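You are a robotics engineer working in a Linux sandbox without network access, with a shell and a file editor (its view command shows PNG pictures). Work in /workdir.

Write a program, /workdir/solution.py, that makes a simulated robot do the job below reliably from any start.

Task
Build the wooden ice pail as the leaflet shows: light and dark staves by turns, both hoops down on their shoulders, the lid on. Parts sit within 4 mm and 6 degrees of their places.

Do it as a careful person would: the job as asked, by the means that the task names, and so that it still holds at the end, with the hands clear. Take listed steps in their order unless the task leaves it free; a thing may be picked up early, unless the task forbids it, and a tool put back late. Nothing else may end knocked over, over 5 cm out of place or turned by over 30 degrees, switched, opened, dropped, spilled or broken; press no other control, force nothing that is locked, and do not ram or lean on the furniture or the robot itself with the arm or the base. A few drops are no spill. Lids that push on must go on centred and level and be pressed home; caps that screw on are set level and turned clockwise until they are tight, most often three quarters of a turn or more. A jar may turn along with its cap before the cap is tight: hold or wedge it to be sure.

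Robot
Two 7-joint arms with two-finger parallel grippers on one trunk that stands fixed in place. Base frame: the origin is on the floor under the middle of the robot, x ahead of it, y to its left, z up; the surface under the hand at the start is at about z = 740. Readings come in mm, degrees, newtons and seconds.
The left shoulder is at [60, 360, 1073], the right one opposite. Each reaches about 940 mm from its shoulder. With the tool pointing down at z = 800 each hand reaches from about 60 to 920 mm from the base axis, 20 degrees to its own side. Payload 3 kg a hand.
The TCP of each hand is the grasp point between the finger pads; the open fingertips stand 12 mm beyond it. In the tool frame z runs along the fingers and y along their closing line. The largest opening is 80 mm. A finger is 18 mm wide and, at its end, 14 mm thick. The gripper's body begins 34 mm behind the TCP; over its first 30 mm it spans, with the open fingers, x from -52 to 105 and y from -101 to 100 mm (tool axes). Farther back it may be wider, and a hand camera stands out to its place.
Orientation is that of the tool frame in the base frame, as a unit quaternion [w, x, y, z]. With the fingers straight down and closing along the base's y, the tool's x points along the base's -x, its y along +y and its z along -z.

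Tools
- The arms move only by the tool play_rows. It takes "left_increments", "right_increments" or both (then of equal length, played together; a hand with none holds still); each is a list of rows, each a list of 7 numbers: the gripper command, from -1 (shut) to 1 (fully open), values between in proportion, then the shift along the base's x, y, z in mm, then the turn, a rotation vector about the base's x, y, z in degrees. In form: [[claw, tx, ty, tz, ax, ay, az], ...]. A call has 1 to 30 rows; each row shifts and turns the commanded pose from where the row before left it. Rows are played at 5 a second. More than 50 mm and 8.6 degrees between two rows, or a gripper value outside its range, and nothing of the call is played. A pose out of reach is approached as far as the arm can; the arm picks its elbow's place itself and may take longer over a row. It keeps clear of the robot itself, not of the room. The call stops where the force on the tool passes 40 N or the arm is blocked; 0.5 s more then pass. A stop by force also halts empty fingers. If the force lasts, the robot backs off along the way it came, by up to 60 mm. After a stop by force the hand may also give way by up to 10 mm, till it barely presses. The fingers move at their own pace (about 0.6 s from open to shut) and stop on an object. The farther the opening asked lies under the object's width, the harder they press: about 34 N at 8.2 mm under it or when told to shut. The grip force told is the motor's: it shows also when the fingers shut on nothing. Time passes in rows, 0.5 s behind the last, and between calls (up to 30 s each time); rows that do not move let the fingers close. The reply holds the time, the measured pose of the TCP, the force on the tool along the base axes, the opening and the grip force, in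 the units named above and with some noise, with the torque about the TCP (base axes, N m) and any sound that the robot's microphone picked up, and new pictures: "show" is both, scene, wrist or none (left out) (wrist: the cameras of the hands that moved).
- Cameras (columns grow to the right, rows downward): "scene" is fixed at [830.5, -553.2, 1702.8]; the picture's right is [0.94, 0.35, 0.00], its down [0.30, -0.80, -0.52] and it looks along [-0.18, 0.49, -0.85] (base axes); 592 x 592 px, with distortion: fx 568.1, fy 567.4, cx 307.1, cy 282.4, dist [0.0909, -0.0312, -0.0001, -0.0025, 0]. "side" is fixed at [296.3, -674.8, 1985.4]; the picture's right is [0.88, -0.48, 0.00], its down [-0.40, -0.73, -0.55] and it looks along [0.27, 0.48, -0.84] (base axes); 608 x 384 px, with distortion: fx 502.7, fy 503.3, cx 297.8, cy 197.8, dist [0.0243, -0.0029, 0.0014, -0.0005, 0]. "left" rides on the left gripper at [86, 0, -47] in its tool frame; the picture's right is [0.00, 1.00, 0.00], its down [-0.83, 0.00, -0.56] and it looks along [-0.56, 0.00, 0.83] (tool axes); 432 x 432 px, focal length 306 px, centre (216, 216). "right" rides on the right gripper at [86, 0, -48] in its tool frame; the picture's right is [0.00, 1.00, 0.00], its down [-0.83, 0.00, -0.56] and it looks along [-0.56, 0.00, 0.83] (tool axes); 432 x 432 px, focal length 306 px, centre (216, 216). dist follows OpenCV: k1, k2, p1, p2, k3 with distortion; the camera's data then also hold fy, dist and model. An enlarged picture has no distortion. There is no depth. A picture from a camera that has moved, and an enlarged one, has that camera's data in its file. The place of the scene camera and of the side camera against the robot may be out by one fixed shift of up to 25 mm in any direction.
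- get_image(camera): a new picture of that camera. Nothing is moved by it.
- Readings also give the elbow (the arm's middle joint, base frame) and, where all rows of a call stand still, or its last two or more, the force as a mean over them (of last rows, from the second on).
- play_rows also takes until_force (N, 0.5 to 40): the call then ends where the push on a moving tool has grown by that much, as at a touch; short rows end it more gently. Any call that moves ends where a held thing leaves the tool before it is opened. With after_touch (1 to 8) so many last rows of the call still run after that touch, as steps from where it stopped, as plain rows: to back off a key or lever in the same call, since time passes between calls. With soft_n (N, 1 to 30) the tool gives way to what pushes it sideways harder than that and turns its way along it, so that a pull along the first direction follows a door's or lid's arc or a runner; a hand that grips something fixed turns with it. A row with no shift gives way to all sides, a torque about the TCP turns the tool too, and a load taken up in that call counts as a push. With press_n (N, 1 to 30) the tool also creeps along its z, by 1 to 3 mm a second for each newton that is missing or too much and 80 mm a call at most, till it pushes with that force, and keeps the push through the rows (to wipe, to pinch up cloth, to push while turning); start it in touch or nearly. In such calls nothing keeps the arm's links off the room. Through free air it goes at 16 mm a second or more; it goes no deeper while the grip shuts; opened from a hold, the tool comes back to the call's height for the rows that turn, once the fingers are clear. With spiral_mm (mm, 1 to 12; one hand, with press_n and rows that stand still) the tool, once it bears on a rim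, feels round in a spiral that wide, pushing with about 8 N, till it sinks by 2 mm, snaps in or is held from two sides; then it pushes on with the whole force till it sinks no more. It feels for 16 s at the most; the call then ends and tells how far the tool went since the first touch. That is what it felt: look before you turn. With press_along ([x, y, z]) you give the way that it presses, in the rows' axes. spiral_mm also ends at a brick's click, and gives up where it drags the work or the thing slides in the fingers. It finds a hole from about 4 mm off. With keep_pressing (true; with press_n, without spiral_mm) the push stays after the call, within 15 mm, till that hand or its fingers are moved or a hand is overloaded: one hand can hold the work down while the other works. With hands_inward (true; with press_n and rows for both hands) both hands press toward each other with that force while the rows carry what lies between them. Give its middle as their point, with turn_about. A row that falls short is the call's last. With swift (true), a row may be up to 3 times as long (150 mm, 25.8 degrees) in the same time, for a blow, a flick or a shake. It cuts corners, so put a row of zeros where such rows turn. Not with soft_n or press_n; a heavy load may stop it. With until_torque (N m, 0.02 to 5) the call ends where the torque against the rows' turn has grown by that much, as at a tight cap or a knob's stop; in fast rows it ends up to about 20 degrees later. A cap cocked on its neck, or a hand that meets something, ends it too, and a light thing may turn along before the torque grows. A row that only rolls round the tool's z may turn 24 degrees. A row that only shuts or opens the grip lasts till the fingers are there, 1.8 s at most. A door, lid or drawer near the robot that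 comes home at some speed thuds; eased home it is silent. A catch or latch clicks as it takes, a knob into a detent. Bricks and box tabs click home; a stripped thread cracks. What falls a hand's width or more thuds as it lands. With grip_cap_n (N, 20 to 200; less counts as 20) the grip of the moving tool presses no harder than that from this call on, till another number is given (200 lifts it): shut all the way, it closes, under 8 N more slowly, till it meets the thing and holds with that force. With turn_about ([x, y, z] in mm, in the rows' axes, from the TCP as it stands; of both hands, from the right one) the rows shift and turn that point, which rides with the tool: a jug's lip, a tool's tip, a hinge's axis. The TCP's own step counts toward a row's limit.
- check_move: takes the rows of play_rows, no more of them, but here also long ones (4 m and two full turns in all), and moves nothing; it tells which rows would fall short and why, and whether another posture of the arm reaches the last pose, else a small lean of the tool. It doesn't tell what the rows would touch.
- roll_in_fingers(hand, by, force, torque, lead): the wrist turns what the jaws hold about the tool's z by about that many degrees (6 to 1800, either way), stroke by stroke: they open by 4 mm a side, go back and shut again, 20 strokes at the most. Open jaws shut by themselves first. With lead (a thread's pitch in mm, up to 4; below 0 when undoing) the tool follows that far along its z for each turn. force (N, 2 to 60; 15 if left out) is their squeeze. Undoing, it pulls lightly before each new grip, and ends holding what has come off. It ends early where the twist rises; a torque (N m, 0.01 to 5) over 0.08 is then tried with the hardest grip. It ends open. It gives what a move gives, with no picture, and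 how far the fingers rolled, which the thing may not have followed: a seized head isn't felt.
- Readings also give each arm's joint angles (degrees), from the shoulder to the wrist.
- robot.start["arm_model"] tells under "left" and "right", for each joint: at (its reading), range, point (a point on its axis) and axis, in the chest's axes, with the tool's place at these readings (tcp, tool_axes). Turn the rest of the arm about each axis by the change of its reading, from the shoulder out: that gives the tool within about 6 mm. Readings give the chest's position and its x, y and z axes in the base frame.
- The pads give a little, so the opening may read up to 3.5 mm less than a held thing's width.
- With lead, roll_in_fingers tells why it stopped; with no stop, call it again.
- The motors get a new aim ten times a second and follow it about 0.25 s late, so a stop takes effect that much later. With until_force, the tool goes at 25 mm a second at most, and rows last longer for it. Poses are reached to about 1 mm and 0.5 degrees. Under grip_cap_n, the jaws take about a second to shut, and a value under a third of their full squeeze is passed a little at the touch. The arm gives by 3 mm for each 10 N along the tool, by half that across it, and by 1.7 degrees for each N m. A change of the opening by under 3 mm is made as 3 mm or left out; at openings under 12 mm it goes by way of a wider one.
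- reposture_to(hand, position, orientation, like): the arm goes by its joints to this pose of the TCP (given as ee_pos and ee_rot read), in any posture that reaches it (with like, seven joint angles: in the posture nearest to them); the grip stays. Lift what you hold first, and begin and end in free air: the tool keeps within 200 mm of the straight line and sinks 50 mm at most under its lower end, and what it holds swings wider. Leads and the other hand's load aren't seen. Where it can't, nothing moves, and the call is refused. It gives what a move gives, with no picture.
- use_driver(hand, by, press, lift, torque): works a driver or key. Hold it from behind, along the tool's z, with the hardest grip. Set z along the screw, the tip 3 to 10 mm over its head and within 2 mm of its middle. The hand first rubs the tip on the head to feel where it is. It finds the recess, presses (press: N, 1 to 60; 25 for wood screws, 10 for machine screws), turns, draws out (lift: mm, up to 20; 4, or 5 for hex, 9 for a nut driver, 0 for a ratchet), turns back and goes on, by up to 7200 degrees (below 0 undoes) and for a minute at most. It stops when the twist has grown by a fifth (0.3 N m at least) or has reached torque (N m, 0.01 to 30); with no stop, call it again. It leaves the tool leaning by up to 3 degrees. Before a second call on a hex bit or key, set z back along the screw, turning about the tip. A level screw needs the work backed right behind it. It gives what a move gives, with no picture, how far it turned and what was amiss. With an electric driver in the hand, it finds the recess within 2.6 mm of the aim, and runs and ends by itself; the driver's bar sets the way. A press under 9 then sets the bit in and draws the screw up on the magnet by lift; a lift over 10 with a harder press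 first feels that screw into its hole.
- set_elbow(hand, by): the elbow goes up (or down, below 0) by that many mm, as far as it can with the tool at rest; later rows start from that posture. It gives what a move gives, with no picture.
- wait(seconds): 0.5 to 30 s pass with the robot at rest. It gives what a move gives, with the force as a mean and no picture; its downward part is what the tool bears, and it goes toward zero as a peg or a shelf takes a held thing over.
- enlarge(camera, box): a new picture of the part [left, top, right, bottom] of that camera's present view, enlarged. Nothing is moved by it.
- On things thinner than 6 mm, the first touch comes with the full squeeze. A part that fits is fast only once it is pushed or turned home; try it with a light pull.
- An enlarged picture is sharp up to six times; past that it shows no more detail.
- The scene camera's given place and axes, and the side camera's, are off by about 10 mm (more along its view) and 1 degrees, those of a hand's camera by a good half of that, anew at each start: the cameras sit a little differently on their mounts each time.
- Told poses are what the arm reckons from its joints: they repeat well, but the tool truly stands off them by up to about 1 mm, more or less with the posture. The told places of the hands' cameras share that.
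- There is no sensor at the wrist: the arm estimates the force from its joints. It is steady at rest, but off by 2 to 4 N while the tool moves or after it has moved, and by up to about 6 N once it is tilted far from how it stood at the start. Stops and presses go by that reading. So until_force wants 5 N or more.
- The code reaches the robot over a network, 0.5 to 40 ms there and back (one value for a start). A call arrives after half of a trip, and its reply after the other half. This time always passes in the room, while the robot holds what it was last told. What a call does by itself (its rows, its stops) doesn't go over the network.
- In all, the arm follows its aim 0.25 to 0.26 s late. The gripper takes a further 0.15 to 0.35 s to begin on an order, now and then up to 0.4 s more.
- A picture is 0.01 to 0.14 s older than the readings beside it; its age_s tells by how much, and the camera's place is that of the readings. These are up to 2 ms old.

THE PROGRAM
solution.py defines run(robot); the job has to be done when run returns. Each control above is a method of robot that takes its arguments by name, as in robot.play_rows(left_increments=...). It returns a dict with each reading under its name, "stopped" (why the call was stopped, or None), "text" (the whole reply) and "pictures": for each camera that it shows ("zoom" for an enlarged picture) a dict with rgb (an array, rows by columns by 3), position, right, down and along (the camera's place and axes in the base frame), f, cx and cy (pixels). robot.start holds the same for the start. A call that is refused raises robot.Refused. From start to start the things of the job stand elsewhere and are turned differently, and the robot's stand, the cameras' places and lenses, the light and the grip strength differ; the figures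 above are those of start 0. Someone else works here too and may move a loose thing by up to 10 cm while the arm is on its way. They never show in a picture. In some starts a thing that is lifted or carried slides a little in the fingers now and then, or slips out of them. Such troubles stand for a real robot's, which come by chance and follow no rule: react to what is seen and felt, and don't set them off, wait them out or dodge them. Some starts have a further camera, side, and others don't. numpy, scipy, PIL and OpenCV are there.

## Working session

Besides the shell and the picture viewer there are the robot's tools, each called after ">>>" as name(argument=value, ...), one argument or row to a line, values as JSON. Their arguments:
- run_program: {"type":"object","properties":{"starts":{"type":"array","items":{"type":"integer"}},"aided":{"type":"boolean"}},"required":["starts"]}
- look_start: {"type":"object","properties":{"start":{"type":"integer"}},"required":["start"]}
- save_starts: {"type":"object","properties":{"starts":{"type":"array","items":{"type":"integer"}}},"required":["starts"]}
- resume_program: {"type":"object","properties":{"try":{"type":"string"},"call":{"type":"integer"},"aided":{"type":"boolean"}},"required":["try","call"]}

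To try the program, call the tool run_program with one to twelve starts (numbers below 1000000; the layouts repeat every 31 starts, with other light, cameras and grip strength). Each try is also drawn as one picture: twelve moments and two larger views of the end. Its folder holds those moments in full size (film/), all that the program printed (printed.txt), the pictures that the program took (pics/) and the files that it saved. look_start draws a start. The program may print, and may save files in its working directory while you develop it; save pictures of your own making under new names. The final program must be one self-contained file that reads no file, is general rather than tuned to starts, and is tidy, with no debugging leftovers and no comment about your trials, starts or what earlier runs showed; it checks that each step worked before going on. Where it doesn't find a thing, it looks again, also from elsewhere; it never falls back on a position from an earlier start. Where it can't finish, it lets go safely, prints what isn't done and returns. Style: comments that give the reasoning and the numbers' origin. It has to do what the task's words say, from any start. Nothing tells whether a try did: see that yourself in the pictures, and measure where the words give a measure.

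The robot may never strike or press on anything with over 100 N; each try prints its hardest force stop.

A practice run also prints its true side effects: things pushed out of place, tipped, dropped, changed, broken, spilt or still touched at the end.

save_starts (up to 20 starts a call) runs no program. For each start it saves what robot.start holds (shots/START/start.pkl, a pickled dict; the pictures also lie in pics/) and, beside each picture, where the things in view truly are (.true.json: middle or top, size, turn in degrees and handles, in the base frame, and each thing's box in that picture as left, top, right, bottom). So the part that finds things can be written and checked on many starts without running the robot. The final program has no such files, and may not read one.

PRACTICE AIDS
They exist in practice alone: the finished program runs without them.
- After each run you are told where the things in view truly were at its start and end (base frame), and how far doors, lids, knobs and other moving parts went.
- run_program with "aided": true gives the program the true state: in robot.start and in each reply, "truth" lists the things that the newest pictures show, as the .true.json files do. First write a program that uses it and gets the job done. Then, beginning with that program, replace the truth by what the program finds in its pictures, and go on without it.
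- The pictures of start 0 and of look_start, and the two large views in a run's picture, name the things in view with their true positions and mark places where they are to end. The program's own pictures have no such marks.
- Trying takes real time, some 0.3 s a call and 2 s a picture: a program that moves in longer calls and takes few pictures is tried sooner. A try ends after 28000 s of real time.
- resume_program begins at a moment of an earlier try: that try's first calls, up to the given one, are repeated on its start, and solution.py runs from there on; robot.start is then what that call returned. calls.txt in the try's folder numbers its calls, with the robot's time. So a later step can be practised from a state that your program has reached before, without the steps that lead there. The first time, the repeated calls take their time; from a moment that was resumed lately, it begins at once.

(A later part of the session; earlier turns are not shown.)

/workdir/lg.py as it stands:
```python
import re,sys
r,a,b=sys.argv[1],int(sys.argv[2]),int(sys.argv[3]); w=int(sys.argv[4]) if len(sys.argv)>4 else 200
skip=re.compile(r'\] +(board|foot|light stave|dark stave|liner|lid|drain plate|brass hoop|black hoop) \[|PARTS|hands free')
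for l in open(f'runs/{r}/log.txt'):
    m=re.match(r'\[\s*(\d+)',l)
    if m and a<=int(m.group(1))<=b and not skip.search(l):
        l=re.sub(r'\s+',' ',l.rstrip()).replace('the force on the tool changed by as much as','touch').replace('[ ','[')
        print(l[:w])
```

```bash
cd /workdir && cat src/70_job.py
```

```text
# ---------------------------------------------------------------- the job

TRIES = 14              # steps in a row that bring no part on, before giving up
LOOK_HEIGHT = 75.0      # from this far above a grip, the part is in the middle of the picture


def way_in(kind):
    """Offsets from a part's seat (in its own axes): where it is measured above the pail, and
    where it is lined up once more, just short of the tightest place."""
    if kind == 'stave':
        # 6 mm further out, its bevelled sides clear the neighbours by 2.3 mm.
        return (6, 0, STAVE_HEIGHT + 16), (6, 0, FOOT_TOP - GROOVE_FLOOR + 5)
    if kind == 'black hoop':        # it has to pass the upper shoulder, with 0.6 mm to spare
        return (0, 0, STAVE_HEIGHT - LOWER_SHOULDER + 26), (0, 0, UPPER_SHOULDER - LOWER_SHOULDER + 4)
    depth = {'brass hoop': STAVE_HEIGHT - UPPER_SHOULDER + 1, 'liner': PAIL_TOP - FOOT_TOP,
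             'drain plate': LINER_HEIGHT - LINER_FLOOR, 'lid': LID_PLUG}[kind]
    return (0, 0, depth + 26), (0, 0, depth + 4)


class Job(Planner):
    # ---- taking and letting go

    def take(self, plan):
        """Brings open fingers down round the part and shuts them.  False if the part turns
        out to stand a little elsewhere, and the plan has to be made anew."""
        part, arm, grip = plan.part, plan.arm, plan.grip
        planned, views = part.pose(), []
        above = backed(planned @ grip.T, LOOK_HEIGHT)
        above = raised(above, max(0.0, self.safe_height(arm, above) - above[2, 3]))
        # Someone may have moved it, so it is measured again: from 45 mm aside, where a
        # stave shows its face, and from just above.
        self.travel(arm, min((above @ pose((0, y, 0)) for y in (45, -45)),
                             key=lambda T: (self.walled_in(T), arm.stretch(T))))
        arm.jaws(grip.coming)
        flat = has_fallen(planned) and part.kind == 'stave'
        for rise in (30.0, 5.0 if flat else 0.0):
            if not self.look_at(arm, part, views):
                part.lost = True
                raise Setback(f'the {part.name} is not where it was')
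            if max(misfit(part.kind, planned, part.pose())) > 6:
                return False
            if len(views) == 1:
                arm.move(part.pose() @ inv(planned) @ above)
            if not arm.feel(backed(part.pose() @ grip.T, rise), 10, 5.0):
                raise Setback(f'the hand met something on its way down to the {part.name}')
        if flat:        # its edges may lie right on the board, so the fingertips feel for that
            arm.put_down(backed(part.pose() @ grip.T, -4), 9)
        arm.jaws(0)
        part.tried.append(arm.aim)
        self.have(arm, part, grip, arm.aim)
        if not arm.holds():
            self.let_go(arm)
            raise Setback(f'the fingers missed the {part.name}')
        return True

    def have(self, arm, part, grip, source):
        part.put(inv(arm.at) @ part.pose(), PADS, arm.node)
        arm.held, arm.grip, arm.source, part.seat = part, grip, source, None

    def lift(self, arm):
        """Lifts the held part clear, slowly at first."""
        if not arm.feel(raised(arm.aim, 18), 15, 3.0):
            raise Setback(f'the {arm.held.name} did not come up: {arm.stopped}')
        arm.move(self.clear_above(arm), step=25.0)

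    def tool_for(self, arm, place, offset=(0, 0, 0)):
        """The tool pose that puts the held part at an offset from a place."""
        return self.foot.pose() @ place @ pose(offset) @ inv(arm.held.node.T)

    def let_go(self, arm):
        arm.held.put(arm.held.pose(), LOOSE)
        arm.held = None
        arm.jaws(arm.grip.leaving)
        arm.feel(backed(arm.aim, 25), 10, 5.0)

    def check_held(self, arm):
        """Measures the held part from both hands."""
        arm.settle()
        if arm.is_empty():
            raise Setback(f'the {arm.held.name} has slipped out')
        points = self.cloud([arm.held])
        return self.see_held(arm, [arm.picture(points, 15), self.from_other(arm, points)])

    def set_down(self, arm, place):
        """Stands the held part on the board."""
        self.travel(arm, self.tool_for(arm, place, (0, 0, 40)))
        self.check_held(arm)        # a stave stands only if it is let go within 5 degrees of upright
        arm.move(self.tool_for(arm, place, (0, 0, 40)))
        arm.put_down(self.tool_for(arm, place, (0, 0, -6)), 16)
        self.let_go(arm)
        self.park(arm)

    def stand_held(self, arm):
        """Stands the held part on a free spot, clear of the hands' work at the pail; False if there is none."""
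        plan = self.plan_aside(arm.held, self.foot.middle() + circle(100, 0))
        if plan:
            self.set_down(arm, plan.place)
        return bool(plan)

    def put_back(self, arm):
        """Puts the held part where it was taken from; but a holder is too narrow to be found blind."""
        arm.feel(self.clear_above(arm), 20, 5.0)
        if arm.held.kind == 'stave' and self.stand_held(arm):
            return
        if arm.source is None:      # it was handed over, so it goes straight down till it touches
            arm.put_down(raised(arm.aim, BOARD_Z - self.cloud([arm.held])[:, 2].min() - 5), 20)
        else:
            self.travel(arm, raised(arm.source, 45))
            arm.put_down(arm.source, 15)

    def free_hands(self):
        """Puts down what is held, and draws both hands back."""
        for arm in sorted(self.arms, key=lambda arm: bool(arm.held)):
            if arm.held and not arm.is_empty():
                try:
                    self.put_back(arm)
                except Setback as setback:
                    print(f'While putting a part down: {setback}.')
            if arm.held:
                arm.held.lost = True
                self.let_go(arm)
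            arm.feel(self.clear_above(arm), 20, 5.0)
        for arm in self.arms:
            self.park(arm)

    # ---- putting a part on the pail

    def measure(self, arm, held_too):
        """Measures the pail from the working hand, and perhaps the held part against it."""
        part = arm.held
        arm.settle()
        if not arm.holds():
            raise Setback(f'the {part.name} has slipped out')
        points = self.cloud(self.pail() + [part])
        views = [arm.picture(points, 6)]
        if not self.see_pail(views):
            raise Setback('the pail is not where it was')
        if held_too:
            views += filter(None, [self.watch(arm, points)])
            if not self.see_held(arm, views):
                raise Setback(f'the {part.name} is not seen in the fingers')

    def lower(self, arm, place):
        """Brings the held part down from above the pail; True if it comes to bear at its seat's height."""
        kind = arm.held.kind
        high, low = way_in(kind)
        self.measure(arm, True)
        arm.move(self.tool_for(arm, place, high))
        if not arm.feel(self.tool_for(arm, place, low), 8, 5.0):
            return False
        # Low down, a stave is hidden by its neighbours, and only the pail can be measured.
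        self.measure(arm, kind != 'stave')
        if not all(arm.feel(self.tool_for(arm, place, offset), 8, 1.5) for offset in (low, (0, 0, low[2]))):
            return False
        # Slowly past the mouth, and onto the seat with about 7 N.
        height = low[2]
        for stop, step in ((height - 10, 1.5), (3.0, 5.0), (-5.0, 1.0)):
            if stop < height and not arm.feel(self.tool_for(arm, place, (0, 0, stop)), 7, step):
                break
            height = min(height, stop)
        arm.ease()
        return arm.holds() and abs(arm.at[2, 3] - self.tool_for(arm, place)[2, 3]) < 1.8

    def withdraw(self, arm, place):
        """Takes the held part back up the way it came."""
        if not arm.holds():
            raise Setback(f'the {arm.held.name} has slipped out')
        for offset in way_in(arm.held.kind)[::-1]:
            T = self.tool_for(arm, place, offset)
            rise = T[2, 3] - arm.aim[2, 3]
            if rise > 0 and not (arm.feel(raised(arm.aim, rise), 15, 5.0) and arm.feel(T, 15, 2.0)):
                raise Setback(f'the {arm.held.name} is stuck')

    def inspect(self, part, place):
        """Looks at the pail from both sides, and counts the part as seated only if it is seen there."""
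        for arm in self.arms:
            self.park(arm)
        points = self.cloud(self.pail() + [part])
        self.arms[0].settle()
        views = [self.arms[0].picture(points, 10)]
        if not self.see_pail(views):
            raise Setback('the pail is not where it was')
        views += filter(None, [self.watch(self.arms[0], points)])
        part.put(place, PLACED, self.foot.node)
        rivals = scan(views, part.shape, [part.pose()], grid(span(6, 1.5), span(6, 1.5), np.arange(0, 50, 1.5)), 1.5,
                      [t for t in self.things() if t is not part])
        score = self.refit(views, part, rivals, PLACED)
        off, angle = misfit(part.kind, place, part.node.T)
        if score < SURE or off > 2.5 or angle > 3.0:        # well inside the 4 mm and 6 degrees allowed
            part.put(part.pose(), LOOSE)
            part.lost = True
            raise Setback(f'the {part.name} is not seen in its place')
        part.seat = place
        for other in self.off_the_pail(views):
            raise Setback(f'a {other.name} may have come off the pail')

    def add(self, plan):
        arm, place = plan.arm, plan.place
        if self.take(plan):
            self.lift(arm)
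            self.travel(arm, self.tool_for(arm, place, way_in(plan.part.kind)[0]))
            for _ in range(3):
                if self.lower(arm, place):
                    self.let_go(arm)
                    self.inspect(plan.part, place)
                    return
                self.withdraw(arm, place)
            raise Setback(f'the {plan.part.name} does not go in')

    # ---- making room and reach

    def set_aside(self, part, keep_clear=np.zeros((0, 3))):
        """Stands a part upright on a free spot of the board."""
        if part.kind == 'stave' and has_fallen(part.pose()):
            return self.rescue(part)
        plan = self.plan_aside(part, keep_clear)
        if not plan:
            raise Setback(f'no way to move the {part.name}')
        if self.take(plan):
            self.lift(plan.arm)
            self.set_down(plan.arm, plan.place)

    def hand_over(self, arm):
        """Passes a stave to the other hand.  The two tools meet in a V over the board, beside the pail."""
        stave, taker, grip = arm.held, self.other(arm), second_grip(arm.grip)
        half, y = lean(inv(grip.T) @ arm.grip.T) / 2, self.foot.middle()[1]
        spot = (self.board.pose()[0, 3] - 80, y - np.copysign(140, y), 0)
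        meeting = pose(spot, tool_axes(90 * taker.side, half)) @ inv(grip.T)
        meeting = pose(spot - apply(meeting, stave.shape.middle)) @ meeting
        mine, theirs = meeting @ inv(stave.node.T), meeting @ grip.T
        rise = max(self.safe_height(arm, mine) - mine[2, 3], self.safe_height(taker, theirs) - theirs[2, 3])
        ready = raised(theirs, rise) @ pose((0, 0, -110))
        self.travel(arm, raised(mine, rise))
        taker.jaws(grip.coming)
        self.swing(taker, ready)
        try:
            if not self.check_held(arm):
                raise Setback(f'the {stave.name} is not seen in the fingers')
            taker.move(stave.pose() @ grip.T @ pose((0, 0, -60)))
            # A pad that touches first prises the stave out of the other hand, and the two arms'
            # reckonings differ by a millimetre or two: so the second hand goes by its own picture.
            taker.settle()
            view = self.from_other(arm, self.cloud([stave]))
            view.tool.believe((2, 2, 2, 0.15, 0.15, 0.15))
            fit([(view, stave)], [view.tool], self.things())
            T = view.told @ inv(view.tool.T) @ stave.pose() @ grip.T
            for back in (30, 0):
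                if not taker.feel(T @ pose((0, 0, -back)), 10, 5.0):
                    raise Setback(f'the second hand met something on its way to the {stave.name}')
                taker.trim()
            taker.jaws(0)
            if abs(taker.width() - grip.width) > 4:
                raise Setback(f'the second hand missed the {stave.name}')
        except Setback:
            taker.jaws(grip.coming)
            taker.feel(ready, 20, 5.0)
            arm.settle()        # for a fresh reading of whether it still holds the stave
            raise
        self.have(taker, stave, grip, None)
        arm.held = None
        arm.jaws(arm.grip.leaving)
        arm.feel(arm.aim @ pose((0, 0, -90)), 10, 5.0)
        return taker

    def rescue(self, stave):
        """Stands a toppled stave up again.  A hand that takes it from above would have to lie
        flat on the board to do so, and passes it on to the other one."""
        plan = self.plan(stave, [inv(self.foot.pose()) @ stave.pose()], BLOCKER_COST)
        if not plan:
            raise Setback(f'no way to take the toppled {stave.name}')
        if plan.blockers:
            return self.set_aside(plan.blockers[0], self.hand_room(plan, STAVE_HEIGHT + 10))
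        arm = plan.arm
        if self.take(plan):
            self.lift(arm)
            if swing_of(plan.grip) > 46:
                arm = self.hand_over(arm)
            if not self.stand_held(arm):
                raise Setback(f'no room to stand the {stave.name} up')

    def draw_pail(self, stave, way):
        """Slides the pail through some poses by a stave that stands in its groove."""
        place, plan = stave.seat, self.plan(stave, [stave.seat])
        if not plan:
            raise Setback('no way to take hold of the pail')
        arm = plan.arm
        if self.take(plan):
            # The stave is raised 1.5 mm, so that it doesn't press the foot onto the board.
            for T in [self.foot.pose()] + way:
                if not arm.feel(T @ place @ pose((0, 0, 1.5)) @ inv(stave.node.T), 15, 3.0):
                    break
            self.foot.put(stave.pose() @ inv(place), STANDING)
            self.measure(arm, False)
            # The foot trails a little, so the stave is stood straight in it again.
            arm.put_down(self.tool_for(arm, place, (0, 0, -3)), 4.5)
            self.let_go(arm)
            self.drawn = True
        self.inspect(stave, place)

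    # ---- the leaflet's steps

    def advance(self, part):
        """Puts a part on, or does what has to be done first."""
        places = self.free_seats(part)
        for place in places:
            if max(misfit(part.kind, self.foot.pose() @ place, part.pose())) < 3:     # it has dropped right in
                return self.inspect(part, place)
        if has_fallen(part.pose()):
            return self.set_aside(part)
        # The far slots are beyond reach where the foot stands at first.
        better = self.work_place() if part.kind == 'stave' else None
        if better:
            way, lane, blockers = better
            if blockers:
                return self.set_aside(blockers[0], lane)
            places = [self.handle_seat()]
            for stave in self.pail()[1:]:
                if np.allclose(stave.seat, places[0]):
                    return self.draw_pail(stave, way)
        plan = self.plan(part, places, BLOCKER_COST)
        if not plan:
            return self.set_aside(part)
        if plan.blockers:
            return self.set_aside(plan.blockers[0], self.hand_room(plan, STAVE_HEIGHT + 10))
        return self.add(plan)

    def build(self):
        """Works through the leaflet; returns None, or why it gave up."""
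        self.survey()
        fewest, tries, trouble = len(self.parts), 0, None
        while self.to_do():
            if len(self.to_do()) < fewest:
                fewest, tries = len(self.to_do()), 0
            tries += 1
            if tries > TRIES:
                return trouble or 'no headway'
            try:
                if trouble:
                    self.free_hands()
                    missing = self.look_round()
                    if missing:
                        return f'the {missing[0].name} is not found'
                    trouble = None
                self.advance(self.to_do()[0])
            except Setback as setback:
                trouble = str(setback)
                print(f'Setback: {trouble}.')
        return None


def run(robot):
    job = Job(robot)
    try:
        trouble = job.build()
    except (Setback, robot.Refused) as error:
        trouble = str(error)
    if not trouble:
        print('The pail is built.')
        return
    print(f'Not finished: {trouble}.  Not on the pail:', ', '.join(p.name for p in job.to_do()) or 'any part')
    try:
        job.free_hands()
    except (Setback, robot.Refused) as error:
        print(f'The hands could not be drawn back: {error}.')
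```

```bash
cd /workdir && python lg.py 025_start50 370 450 220; ls runs | tail -20
```

```text
[384 t 572.1] again black hoop found [731.8 279.42 756.76] lean 0 xz 0.00 [0.72, 0.71, 0.65, 0.65, 0.65, 0.64]
[384 t 572.1] === add black hoop
[386 t 572.1] plan black hoop left cost 33.4 slot 0 [711.81 -43.42] yaw 2>12 tilt 12>12 stretch 487 600 []
[390 t 606.7] look black hoop True [732.12 279.48 748.97 -0.04 -0.18 1.83] [0.79, 0.79]
[394 t 614.0] look black hoop True [732.06 279.44 748.97 0.03 -0.14 1.98] [0.75, 0.69]
[396 t 617.3] took black hoop w 16.0 f 20.4 inhand [-0.41 0.18 2.05 0.01 0.03 0.1 ] [] F [2.6, 0.5, 0.2]
[404 t 632.1] STOP row 7 (left hand): touch w [-2.0, 1.9, -0.9] [627.1, -60.7, 891.3] w 16.0 []
[404 t 632.1] lower False off [-1.46 0.89 72.98 -0.15 -0.24 0.16] F [-2.0, 1.9, -0.9] [0.08, 0.16, 0.24]
[411 t 640.8] STOP row 6 (left hand): touch w [-4.1, 3.8, 0.7] [626.6, -61.6, 891.9] w 18.3 []
[411 t 640.8] lower False off [-1.31 -0.1 73.47 0.22 0.12 0.1 ] F [-4.1, 3.8, 0.7] [-0.11, 0.23, 0.13]
[416 t 643.8] SETBACK in measure the black hoop is not seen in the fingers [0.49, 0.64, 0.52, 0.26, 0.33, 0.27]
[417 t 646.3] put back
[421 t 655.0] swung left True [653.42 276.71 1074.21] [-92.1, -42.3, 87.0, 114.9, 49.3, 62.2, -21.5] [150.0, 154.0, 1310.1]
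[422 t 657.0] STOP row 8 (left hand): the force on the tool passed its limit at 85 [-1.6, -0.9, 0.8] [654.2, 277.6, 920.0] w 16.0 [192.9, 133.8, 1268.0] [-103.0, -47.7, 106.8, 120.0, 62.5, 47.9, -28.3] []
[422 t 657.0] SETBACK in put_back the left arm was stopped on its way: stopped in row 8 (left hand): the force on the tool passed its limit at 85 N (the readings are from after the stop); the commanded pose is now the me
[446 t 689.0] again black hoop found [558.15 270.37 755.98] lean 16 xz 0.27 [0.74, 0.68, 0.67, 0.64, 0.56, 0.52]
[446 t 689.0] === add black hoop
[447 t 689.0] plan black hoop left cost 36.0 slot 180 [692.92 -107.69] yaw -177>-39 tilt 4>12 stretch 486 584 []
022_start44
022_start46
022_start47
022_start51
022_start57
022_start58
022_start59
022_start60
023_start37
024_start37
025_start31
025_start32
025_start34
025_start38
025_start39
025_start48
025_start50
025_start54
025_start55
025_start61
```

>>> run_program(
  starts=[62,63],
)

```text
start 62: the program ran to its end; ended at 1378 s after 714 calls; force stops 0; side effects: none; picture: runs/026_start62/film.png
truly, at the start (base frame, mm): pail foot middle [770.0, -28.0, 764.0], turned -90.0 degrees; light stave middle [625.0, 77.0, 804.0], turned -90.0 degrees; dark stave middle [624.0, -133.0, 804.0], turned -90.0 degrees; light stave middle [625.0, 160.0, 804.0], turned -90.0 degrees; dark stave middle [624.0, -216.0, 804.0], turned -90.0 degrees; light stave middle [625.0, 243.0, 804.0], turned -90.0 degrees; dark stave middle [624.0, -299.0, 804.0], turned -90.0 degrees; light stave middle [625.0, 326.0, 804.0], turned -90.0 degrees; dark stave middle [624.0, -382.0, 804.0], turned -90.0 degrees; black hoop middle [794.0, 369.0, 757.0], turned 37.0 degrees; brass hoop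 middle [754.0, -393.0, 755.0], turned 165.0 degrees; steel liner middle [779.0, 141.0, 801.0], turned 82.0 degrees; drain plate middle [718.0, -193.0, 793.0], turned -90.0 degrees; pail lid middle [836.0, -210.0, 770.0], turned -177.0 degrees; grey work board middle [740.0, -28.0, 750.0], turned -90.0 degrees; door lever middle [389.0, 622.0, 1021.0], turned to -0.0 degrees (shut 0.0, open 40.0)
truly, at the end (base frame, mm): pail foot middle [732.0, -33.0, 764.0], turned -76.0 degrees; light stave middle [674.0, -46.0, 814.0], turned -76.0 degrees; dark stave middle [682.0, -3.0, 814.0], turned -121.0 degrees; light stave middle [717.0, 24.0, 814.0], turned -166.0 degrees; dark stave middle [700.0, -82.0, 814.0], turned -31.0 degrees; light stave middle [745.0, -88.0, 814.0], turned 14.0 degrees; dark stave middle [798.0, -74.0, 824.0], turned 59.0 degrees; light stave middle [786.0, -19.0, 814.0], turned 104.0 degrees; dark stave middle [761.0, 18.0, 814.0], turned 148.0 degrees; black hoop middle [730.0, -31.0, 812.0], turned 14.0 degrees; brass hoop middle [754.0, -393.0, 755.0], turned 165.0 degrees; steel liner middle [785.0, 140.0, 801.0], turned 75.0 degrees; drain plate middle [718.0, -193.0, 793.0], turned -90.0 degrees; pail lid middle [836.0, -210.0, 770.0], turned -177.0 degrees
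truly, parts that move: door lever turns from 0 (shut) to 40 (open) degrees: -0 at the start, -0 to -0 on the way, -0 at the end
Setback: the black hoop is not seen in its place.
Setback: the black hoop is not seen in its place.
Setback: the black hoop is not seen in its place.
Setback: the black hoop is not seen in its place.
Setback: the black hoop is not seen in its place.
Setback: the black hoop is not seen in its place.
Setback: the black hoop is not seen in its place.
Setback: the black hoop is not seen in its place.
Setback: the black hoop is not seen in its place.
Setback: the black hoop is not seen in its place.
Setback: the black hoop is not seen in its place.
Setback: the black hoop is not seen in its place.
Setback: the black hoop is not seen in its place.
Setback: the black hoop is not seen in its place.
Not finished: the black hoop is not seen in its place.  Not on the pail: black hoop, brass hoop, liner, drain plate, lid

start 63: the program ran to its end; ended at 921 s after 589 calls; force stops 0; side effects: none; picture: runs/026_start63/film.png
truly, at the start (base frame, mm): pail foot middle [770.0, 72.0, 764.0], turned -90.0 degrees; light stave middle [625.0, 177.0, 804.0], turned -90.0 degrees; dark stave middle [624.0, -33.0, 804.0], turned -90.0 degrees; light stave middle [625.0, 260.0, 804.0], turned -90.0 degrees; dark stave middle [624.0, -116.0, 804.0], turned -90.0 degrees; light stave middle [625.0, 343.0, 804.0], turned -90.0 degrees; dark stave middle [624.0, -199.0, 804.0], turned -90.0 degrees; light stave middle [625.0, 426.0, 804.0], turned -90.0 degrees; dark stave middle [624.0, -282.0, 804.0], turned -90.0 degrees; black hoop middle [796.0, 465.0, 757.0], turned -99.0 degrees; brass hoop middle [760.0, -290.0, 755.0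], turned -175.0 degrees; steel liner middle [820.0, 232.0, 801.0], turned -90.0 degrees; drain plate middle [718.0, -93.0, 793.0], turned -90.0 degrees; pail lid middle [842.0, -86.0, 770.0], turned -90.0 degrees; grey work board middle [740.0, 72.0, 750.0], turned -90.0 degrees
truly, at the end (base frame, mm): pail foot middle [712.0, 51.0, 764.0], turned -61.0 degrees; light stave middle [661.0, 23.0, 814.0], turned -61.0 degrees; dark stave middle [656.0, 68.0, 814.0], turned -106.0 degrees; light stave middle [685.0, 102.0, 814.0], turned -151.0 degrees; dark stave middle [696.0, -6.0, 814.0], turned -16.0 degrees; light stave middle [740.0, -1.0, 814.0], turned 29.0 degrees; dark stave middle [768.0, 35.0, 814.0], turned 74.0 degrees; light stave middle [763.0, 79.0, 814.0], turned 118.0 degrees; dark stave middle [729.0, 107.0, 814.0], turned 164.0 degrees; black hoop middle [713.0, 50.0, 811.0], turned 119.0 degrees; brass hoop middle [712.0, 50.0, 851.0], turned -61.0 degrees; steel liner middle [713.0, 51.0, 831.0], turned -77.0 degrees; drain plate middle [713.0, 51.0, 827.0], turned -88.0 degrees; pail lid middle [713.0, 51.0, 897.0], turned -90.0 degrees
Setback: the left arm was stopped on its way: stopped in row 6 (left hand): the held thing left the tool; the commanded pose is now the measured one.
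The pail is built.
```

```bash
cd /workdir && ls runs/026_start62 runs/026_start62/film | head -60; cat runs/026_start62/printed.txt | head -30; wc -l runs/026_start62/calls.txt; ls runs/026_start62/pics | wc -l
```

```text
runs/026_start62:
calls.txt
film
film.png
pics
printed.txt
solution.py

runs/026_start62/film:
00_0s.png
01_36s.png
02_92s.png
03_131s.png
04_204s.png
05_284s.png
06_442s.png
07_610s.png
08_795s.png
09_969s.png
10_1203s.png
11_1378s.png
Setback: the black hoop is not seen in its place.
Setback: the black hoop is not seen in its place.
Setback: the black hoop is not seen in its place.
Setback: the black hoop is not seen in its place.
Setback: the black hoop is not seen in its place.
Setback: the black hoop is not seen in its place.
Setback: the black hoop is not seen in its place.
Setback: the black hoop is not seen in its place.
Setback: the black hoop is not seen in its place.
Setback: the black hoop is not seen in its place.
Setback: the black hoop is not seen in its place.
Setback: the black hoop is not seen in its place.
Setback: the black hoop is not seen in its place.
Setback: the black hoop is not seen in its place.
Not finished: the black hoop is not seen in its place.  Not on the pail: black hoop, brass hoop, liner, drain plate, lid
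714 runs/026_start62/calls.txt
394
```

View /workdir/runs/026_start62/film.png

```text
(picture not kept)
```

```bash
cd /workdir && cut -c1-200 runs/026_start62/calls.txt | sed -n 380,470p; ls runs/026_start62/pics | sed -n 1,400p | grep png | tr '\n' ' '; cat mont.py m.py
```

```text
380 575.1 s play_rows
381 577.4 s play_rows
382 578.5 s wait
383 578.5 s get_image
384 579.2 s enlarge
385 581.2 s play_rows
386 581.9 s play_rows
387 583.8 s play_rows
388 586.0 s play_rows
389 588.3 s play_rows
390 589.1 s play_rows
391 591.4 s play_rows
392 592.1 s play_rows
393 593.2 s wait
394 593.2 s get_image
395 593.9 s enlarge
396 596.6 s play_rows
397 599.0 s play_rows
398 600.0 s wait
399 600.1 s get_image
400 600.8 s enlarge
401 602.9 s play_rows
402 603.6 s play_rows
403 605.6 s play_rows
404 607.5 s play_rows
405 610.0 s play_rows
406 611.1 s play_rows
407 612.6 s play_rows
408 614.8 s play_rows
409 619.6 s reposture_to
410 621.2 s play_rows
411 622.2 s wait
412 622.2 s enlarge
413 623.0 s enlarge
414 624.4 s play_rows
415 625.1 s play_rows
416 628.3 s play_rows
417 629.3 s wait
418 629.4 s get_image
419 631.5 s play_rows
420 632.6 s wait
421 632.6 s get_image
422 636.0 s reposture_to
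423 639.1 s play_rows
424 640.1 s wait
425 640.2 s get_image
426 642.3 s play_rows
427 643.4 s wait
428 643.4 s get_image
429 644.5 s wait
430 644.5 s get_image
431 647.8 s reposture_to
432 648.9 s wait
433 648.9 s get_image
434 680.0 s wait
435 680.0 s enlarge
436 680.6 s enlarge
437 681.9 s play_rows
438 682.7 s play_rows
439 685.8 s play_rows
440 686.9 s wait
441 686.9 s get_image
442 689.3 s play_rows
443 690.3 s wait
444 690.4 s get_image
445 693.7 s reposture_to
446 696.9 s play_rows
447 697.9 s wait
448 698.0 s get_image
449 700.1 s play_rows
450 701.1 s wait
451 701.2 s get_image
452 702.2 s wait
453 702.3 s get_image
454 705.6 s reposture_to
455 706.6 s wait
456 706.7 s get_image
457 737.7 s wait
458 737.8 s enlarge
459 738.4 s enlarge
460 739.7 s play_rows
461 740.4 s play_rows
462 743.6 s play_rows
463 744.6 s wait
464 744.7 s get_image
465 746.8 s play_rows
466 747.9 s wait
467 747.9 s get_image
468 751.2 s reposture_to
469 754.4 s play_rows
470 755.4 s wait
000_left.png 000_right.png 000_scene.png 000_side.png 005_left.png 008_left.png 013_right.png 017_right.png 023_zoom.png 027_zoom.png 030_zoom.png 034_zoom.png 041_zoom.png 044_zoom.png 048_zoom.png 052_zoom.png 061_zoom.png 066_zoom.png 075_left.png 076_zoom.png 081_left.png 095_zoom.png 096_zoom.png 102_zoom.png 107_zoom.png 117_right.png 127_zoom.png 128_zoom.png 134_zoom.png 138_zoom.png 147_left.png 148_zoom.png 152_left.png 166_zoom.png 167_zoom.png 173_zoom.png 178_zoom.png 186_left.png 187_zoom.png 191_left.png 205_zoom.png 206_zoom.png 212_zoom.png 216_zoom.png 224_left.png 225_zoom.png 230_left.png 243_zoom.png 244_zoom.png 249_zoom.png 253_zoom.png 261_right.png 262_zoom.png 266_right.png 279_zoom.png 280_zoom.png 286_zoom.png 290_zoom.png 297_right.png 298_zoom.png 303_right.png 316_zoom.png 317_zoom.png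 324_zoom.png 328_zoom.png 336_right.png 337_zoom.png 341_right.png 354_zoom.png 355_zoom.png 360_zoom.png 364_zoom.png 372_right.png 373_zoom.png 377_right.png 390_zoom.png 391_zoom.png 397_zoom.png 401_left.png 409_left.png 410_zoom.png 414_zoom.png 415_zoom.png 424_left.png 425_zoom.png 430_left.png 431_zoom.png 441_left.png 442_zoom.png 446_left.png 447_zoom.png 460_zoom.png 461_zoom.png 466_left.png 469_left.png 473_right.png 477_right.png 479_left.png 482_right.png 485_zoom.png 486_zoom.png 491_left.png 494_left.png 498_right.png 501_right.png 503_left.png 506_right.png 509_zoom.png 510_zoom.png 515_left.png 518_left.png 522_right.png 525_right.png 527_left.png 530_right.png 533_zoom.png 534_zoom.png 539_left.png 542_left.png 546_right.png 549_right.png 551_left.png 554_right.png 557_zoom.png 558_zoom.png 563_left.png 566_left.png 570_right.png 573_right.png 575_left.png 578_right.png 581_zoom.png 582_zoom.png 587_left.png 590_left.png 594_right.png 597_right.png 599_left.png 602_right.png 605_zoom.png 606_zoom.png 611_left.png 614_left.png 618_right.png 621_right.png 623_left.png 626_right.png 629_zoom.png 630_zoom.png 635_left.png 638_left.png 642_right.png 645_right.png 647_left.png 650_right.png 653_zoom.png 654_zoom.png 659_left.png 662_left.png 666_right.png 669_right.png 671_left.png 674_right.png 677_zoom.png 678_zoom.png 683_left.png 686_left.png 690_right.png 693_right.png 695_left.png 698_right.png 700_zoom.png 701_zoom.png 707_left.png 710_left.png 714_right.png 717_right.png 719_left.png 722_right.png 724_zoom.png 725_zoom.png 730_left.png 734_left.png 738_right.png 741_right.png 743_left.png 746_right.png 748_zoom.png 749_zoom.png 754_left.png 757_left.png 762_right.png 765_right.png 767_left.png 770_right.png 772_zoom.png 773_zoom.png import sys,pickle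,numpy as np,cv2
from PIL import Image
def mont(ims,cols,out,size=None,labels=None):
    if size: ims=[cv2.resize(i,size,interpolation=cv2.INTER_AREA if size[0]<i.shape[1] else cv2.INTER_CUBIC) for i in ims]
    h=max(i.shape[0] for i in ims);w=max(i.shape[1] for i in ims)
    rows=(len(ims)+cols-1)//cols
    M=np.zeros((rows*h,cols*w,3),np.uint8)
    for k,i in enumerate(ims):
        i=np.ascontiguousarray(i[...,:3]).copy()
        if labels: cv2.putText(i,str(labels[k]),(4,18),0,0.6,(255,0,0),2)
        M[k//cols*h:k//cols*h+i.shape[0],k%cols*w:k%cols*w+i.shape[1]]=i
    Image.fromarray(M).save(out)
if __name__=='__main__':
    cam=sys.argv[1]; ss=[int(a) for a in sys.argv[3:]]
    mont([pickle.load(open(f'shots/{s}/start.pkl','rb'))['pictures'][cam]['rgb'] for s in ss],3,sys.argv[2],labels=ss)
import sys,glob; sys.path.insert(0,'/workdir')
from mont import *
run=sys.argv[1]; cols=int(sys.argv[2]); sz=int(sys.argv[3])
fs=[(glob.glob(f'/workdir/runs/{run}*/o{int(n):04d}_*.jpg') or glob.glob(f'/workdir/runs/{run}*/pics/{int(n):03d}_*.png'))[0] if n.isdigit() else glob.glob(f'/workdir/runs/{run}*/{n}*')[0] for n in sys.argv[4:]]
mont([np.array(Image.open(f).convert('RGB')) for f in fs],cols,'/workdir/v/a.png',size=(sz,sz),labels=sys.argv[4:])
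```

```bash
cd /workdir && python m.py 026_start62 4 400 390 391 409 410 414 415 424 425 430 431 441 442 446 447 460 461
```

```text
(no output)
```

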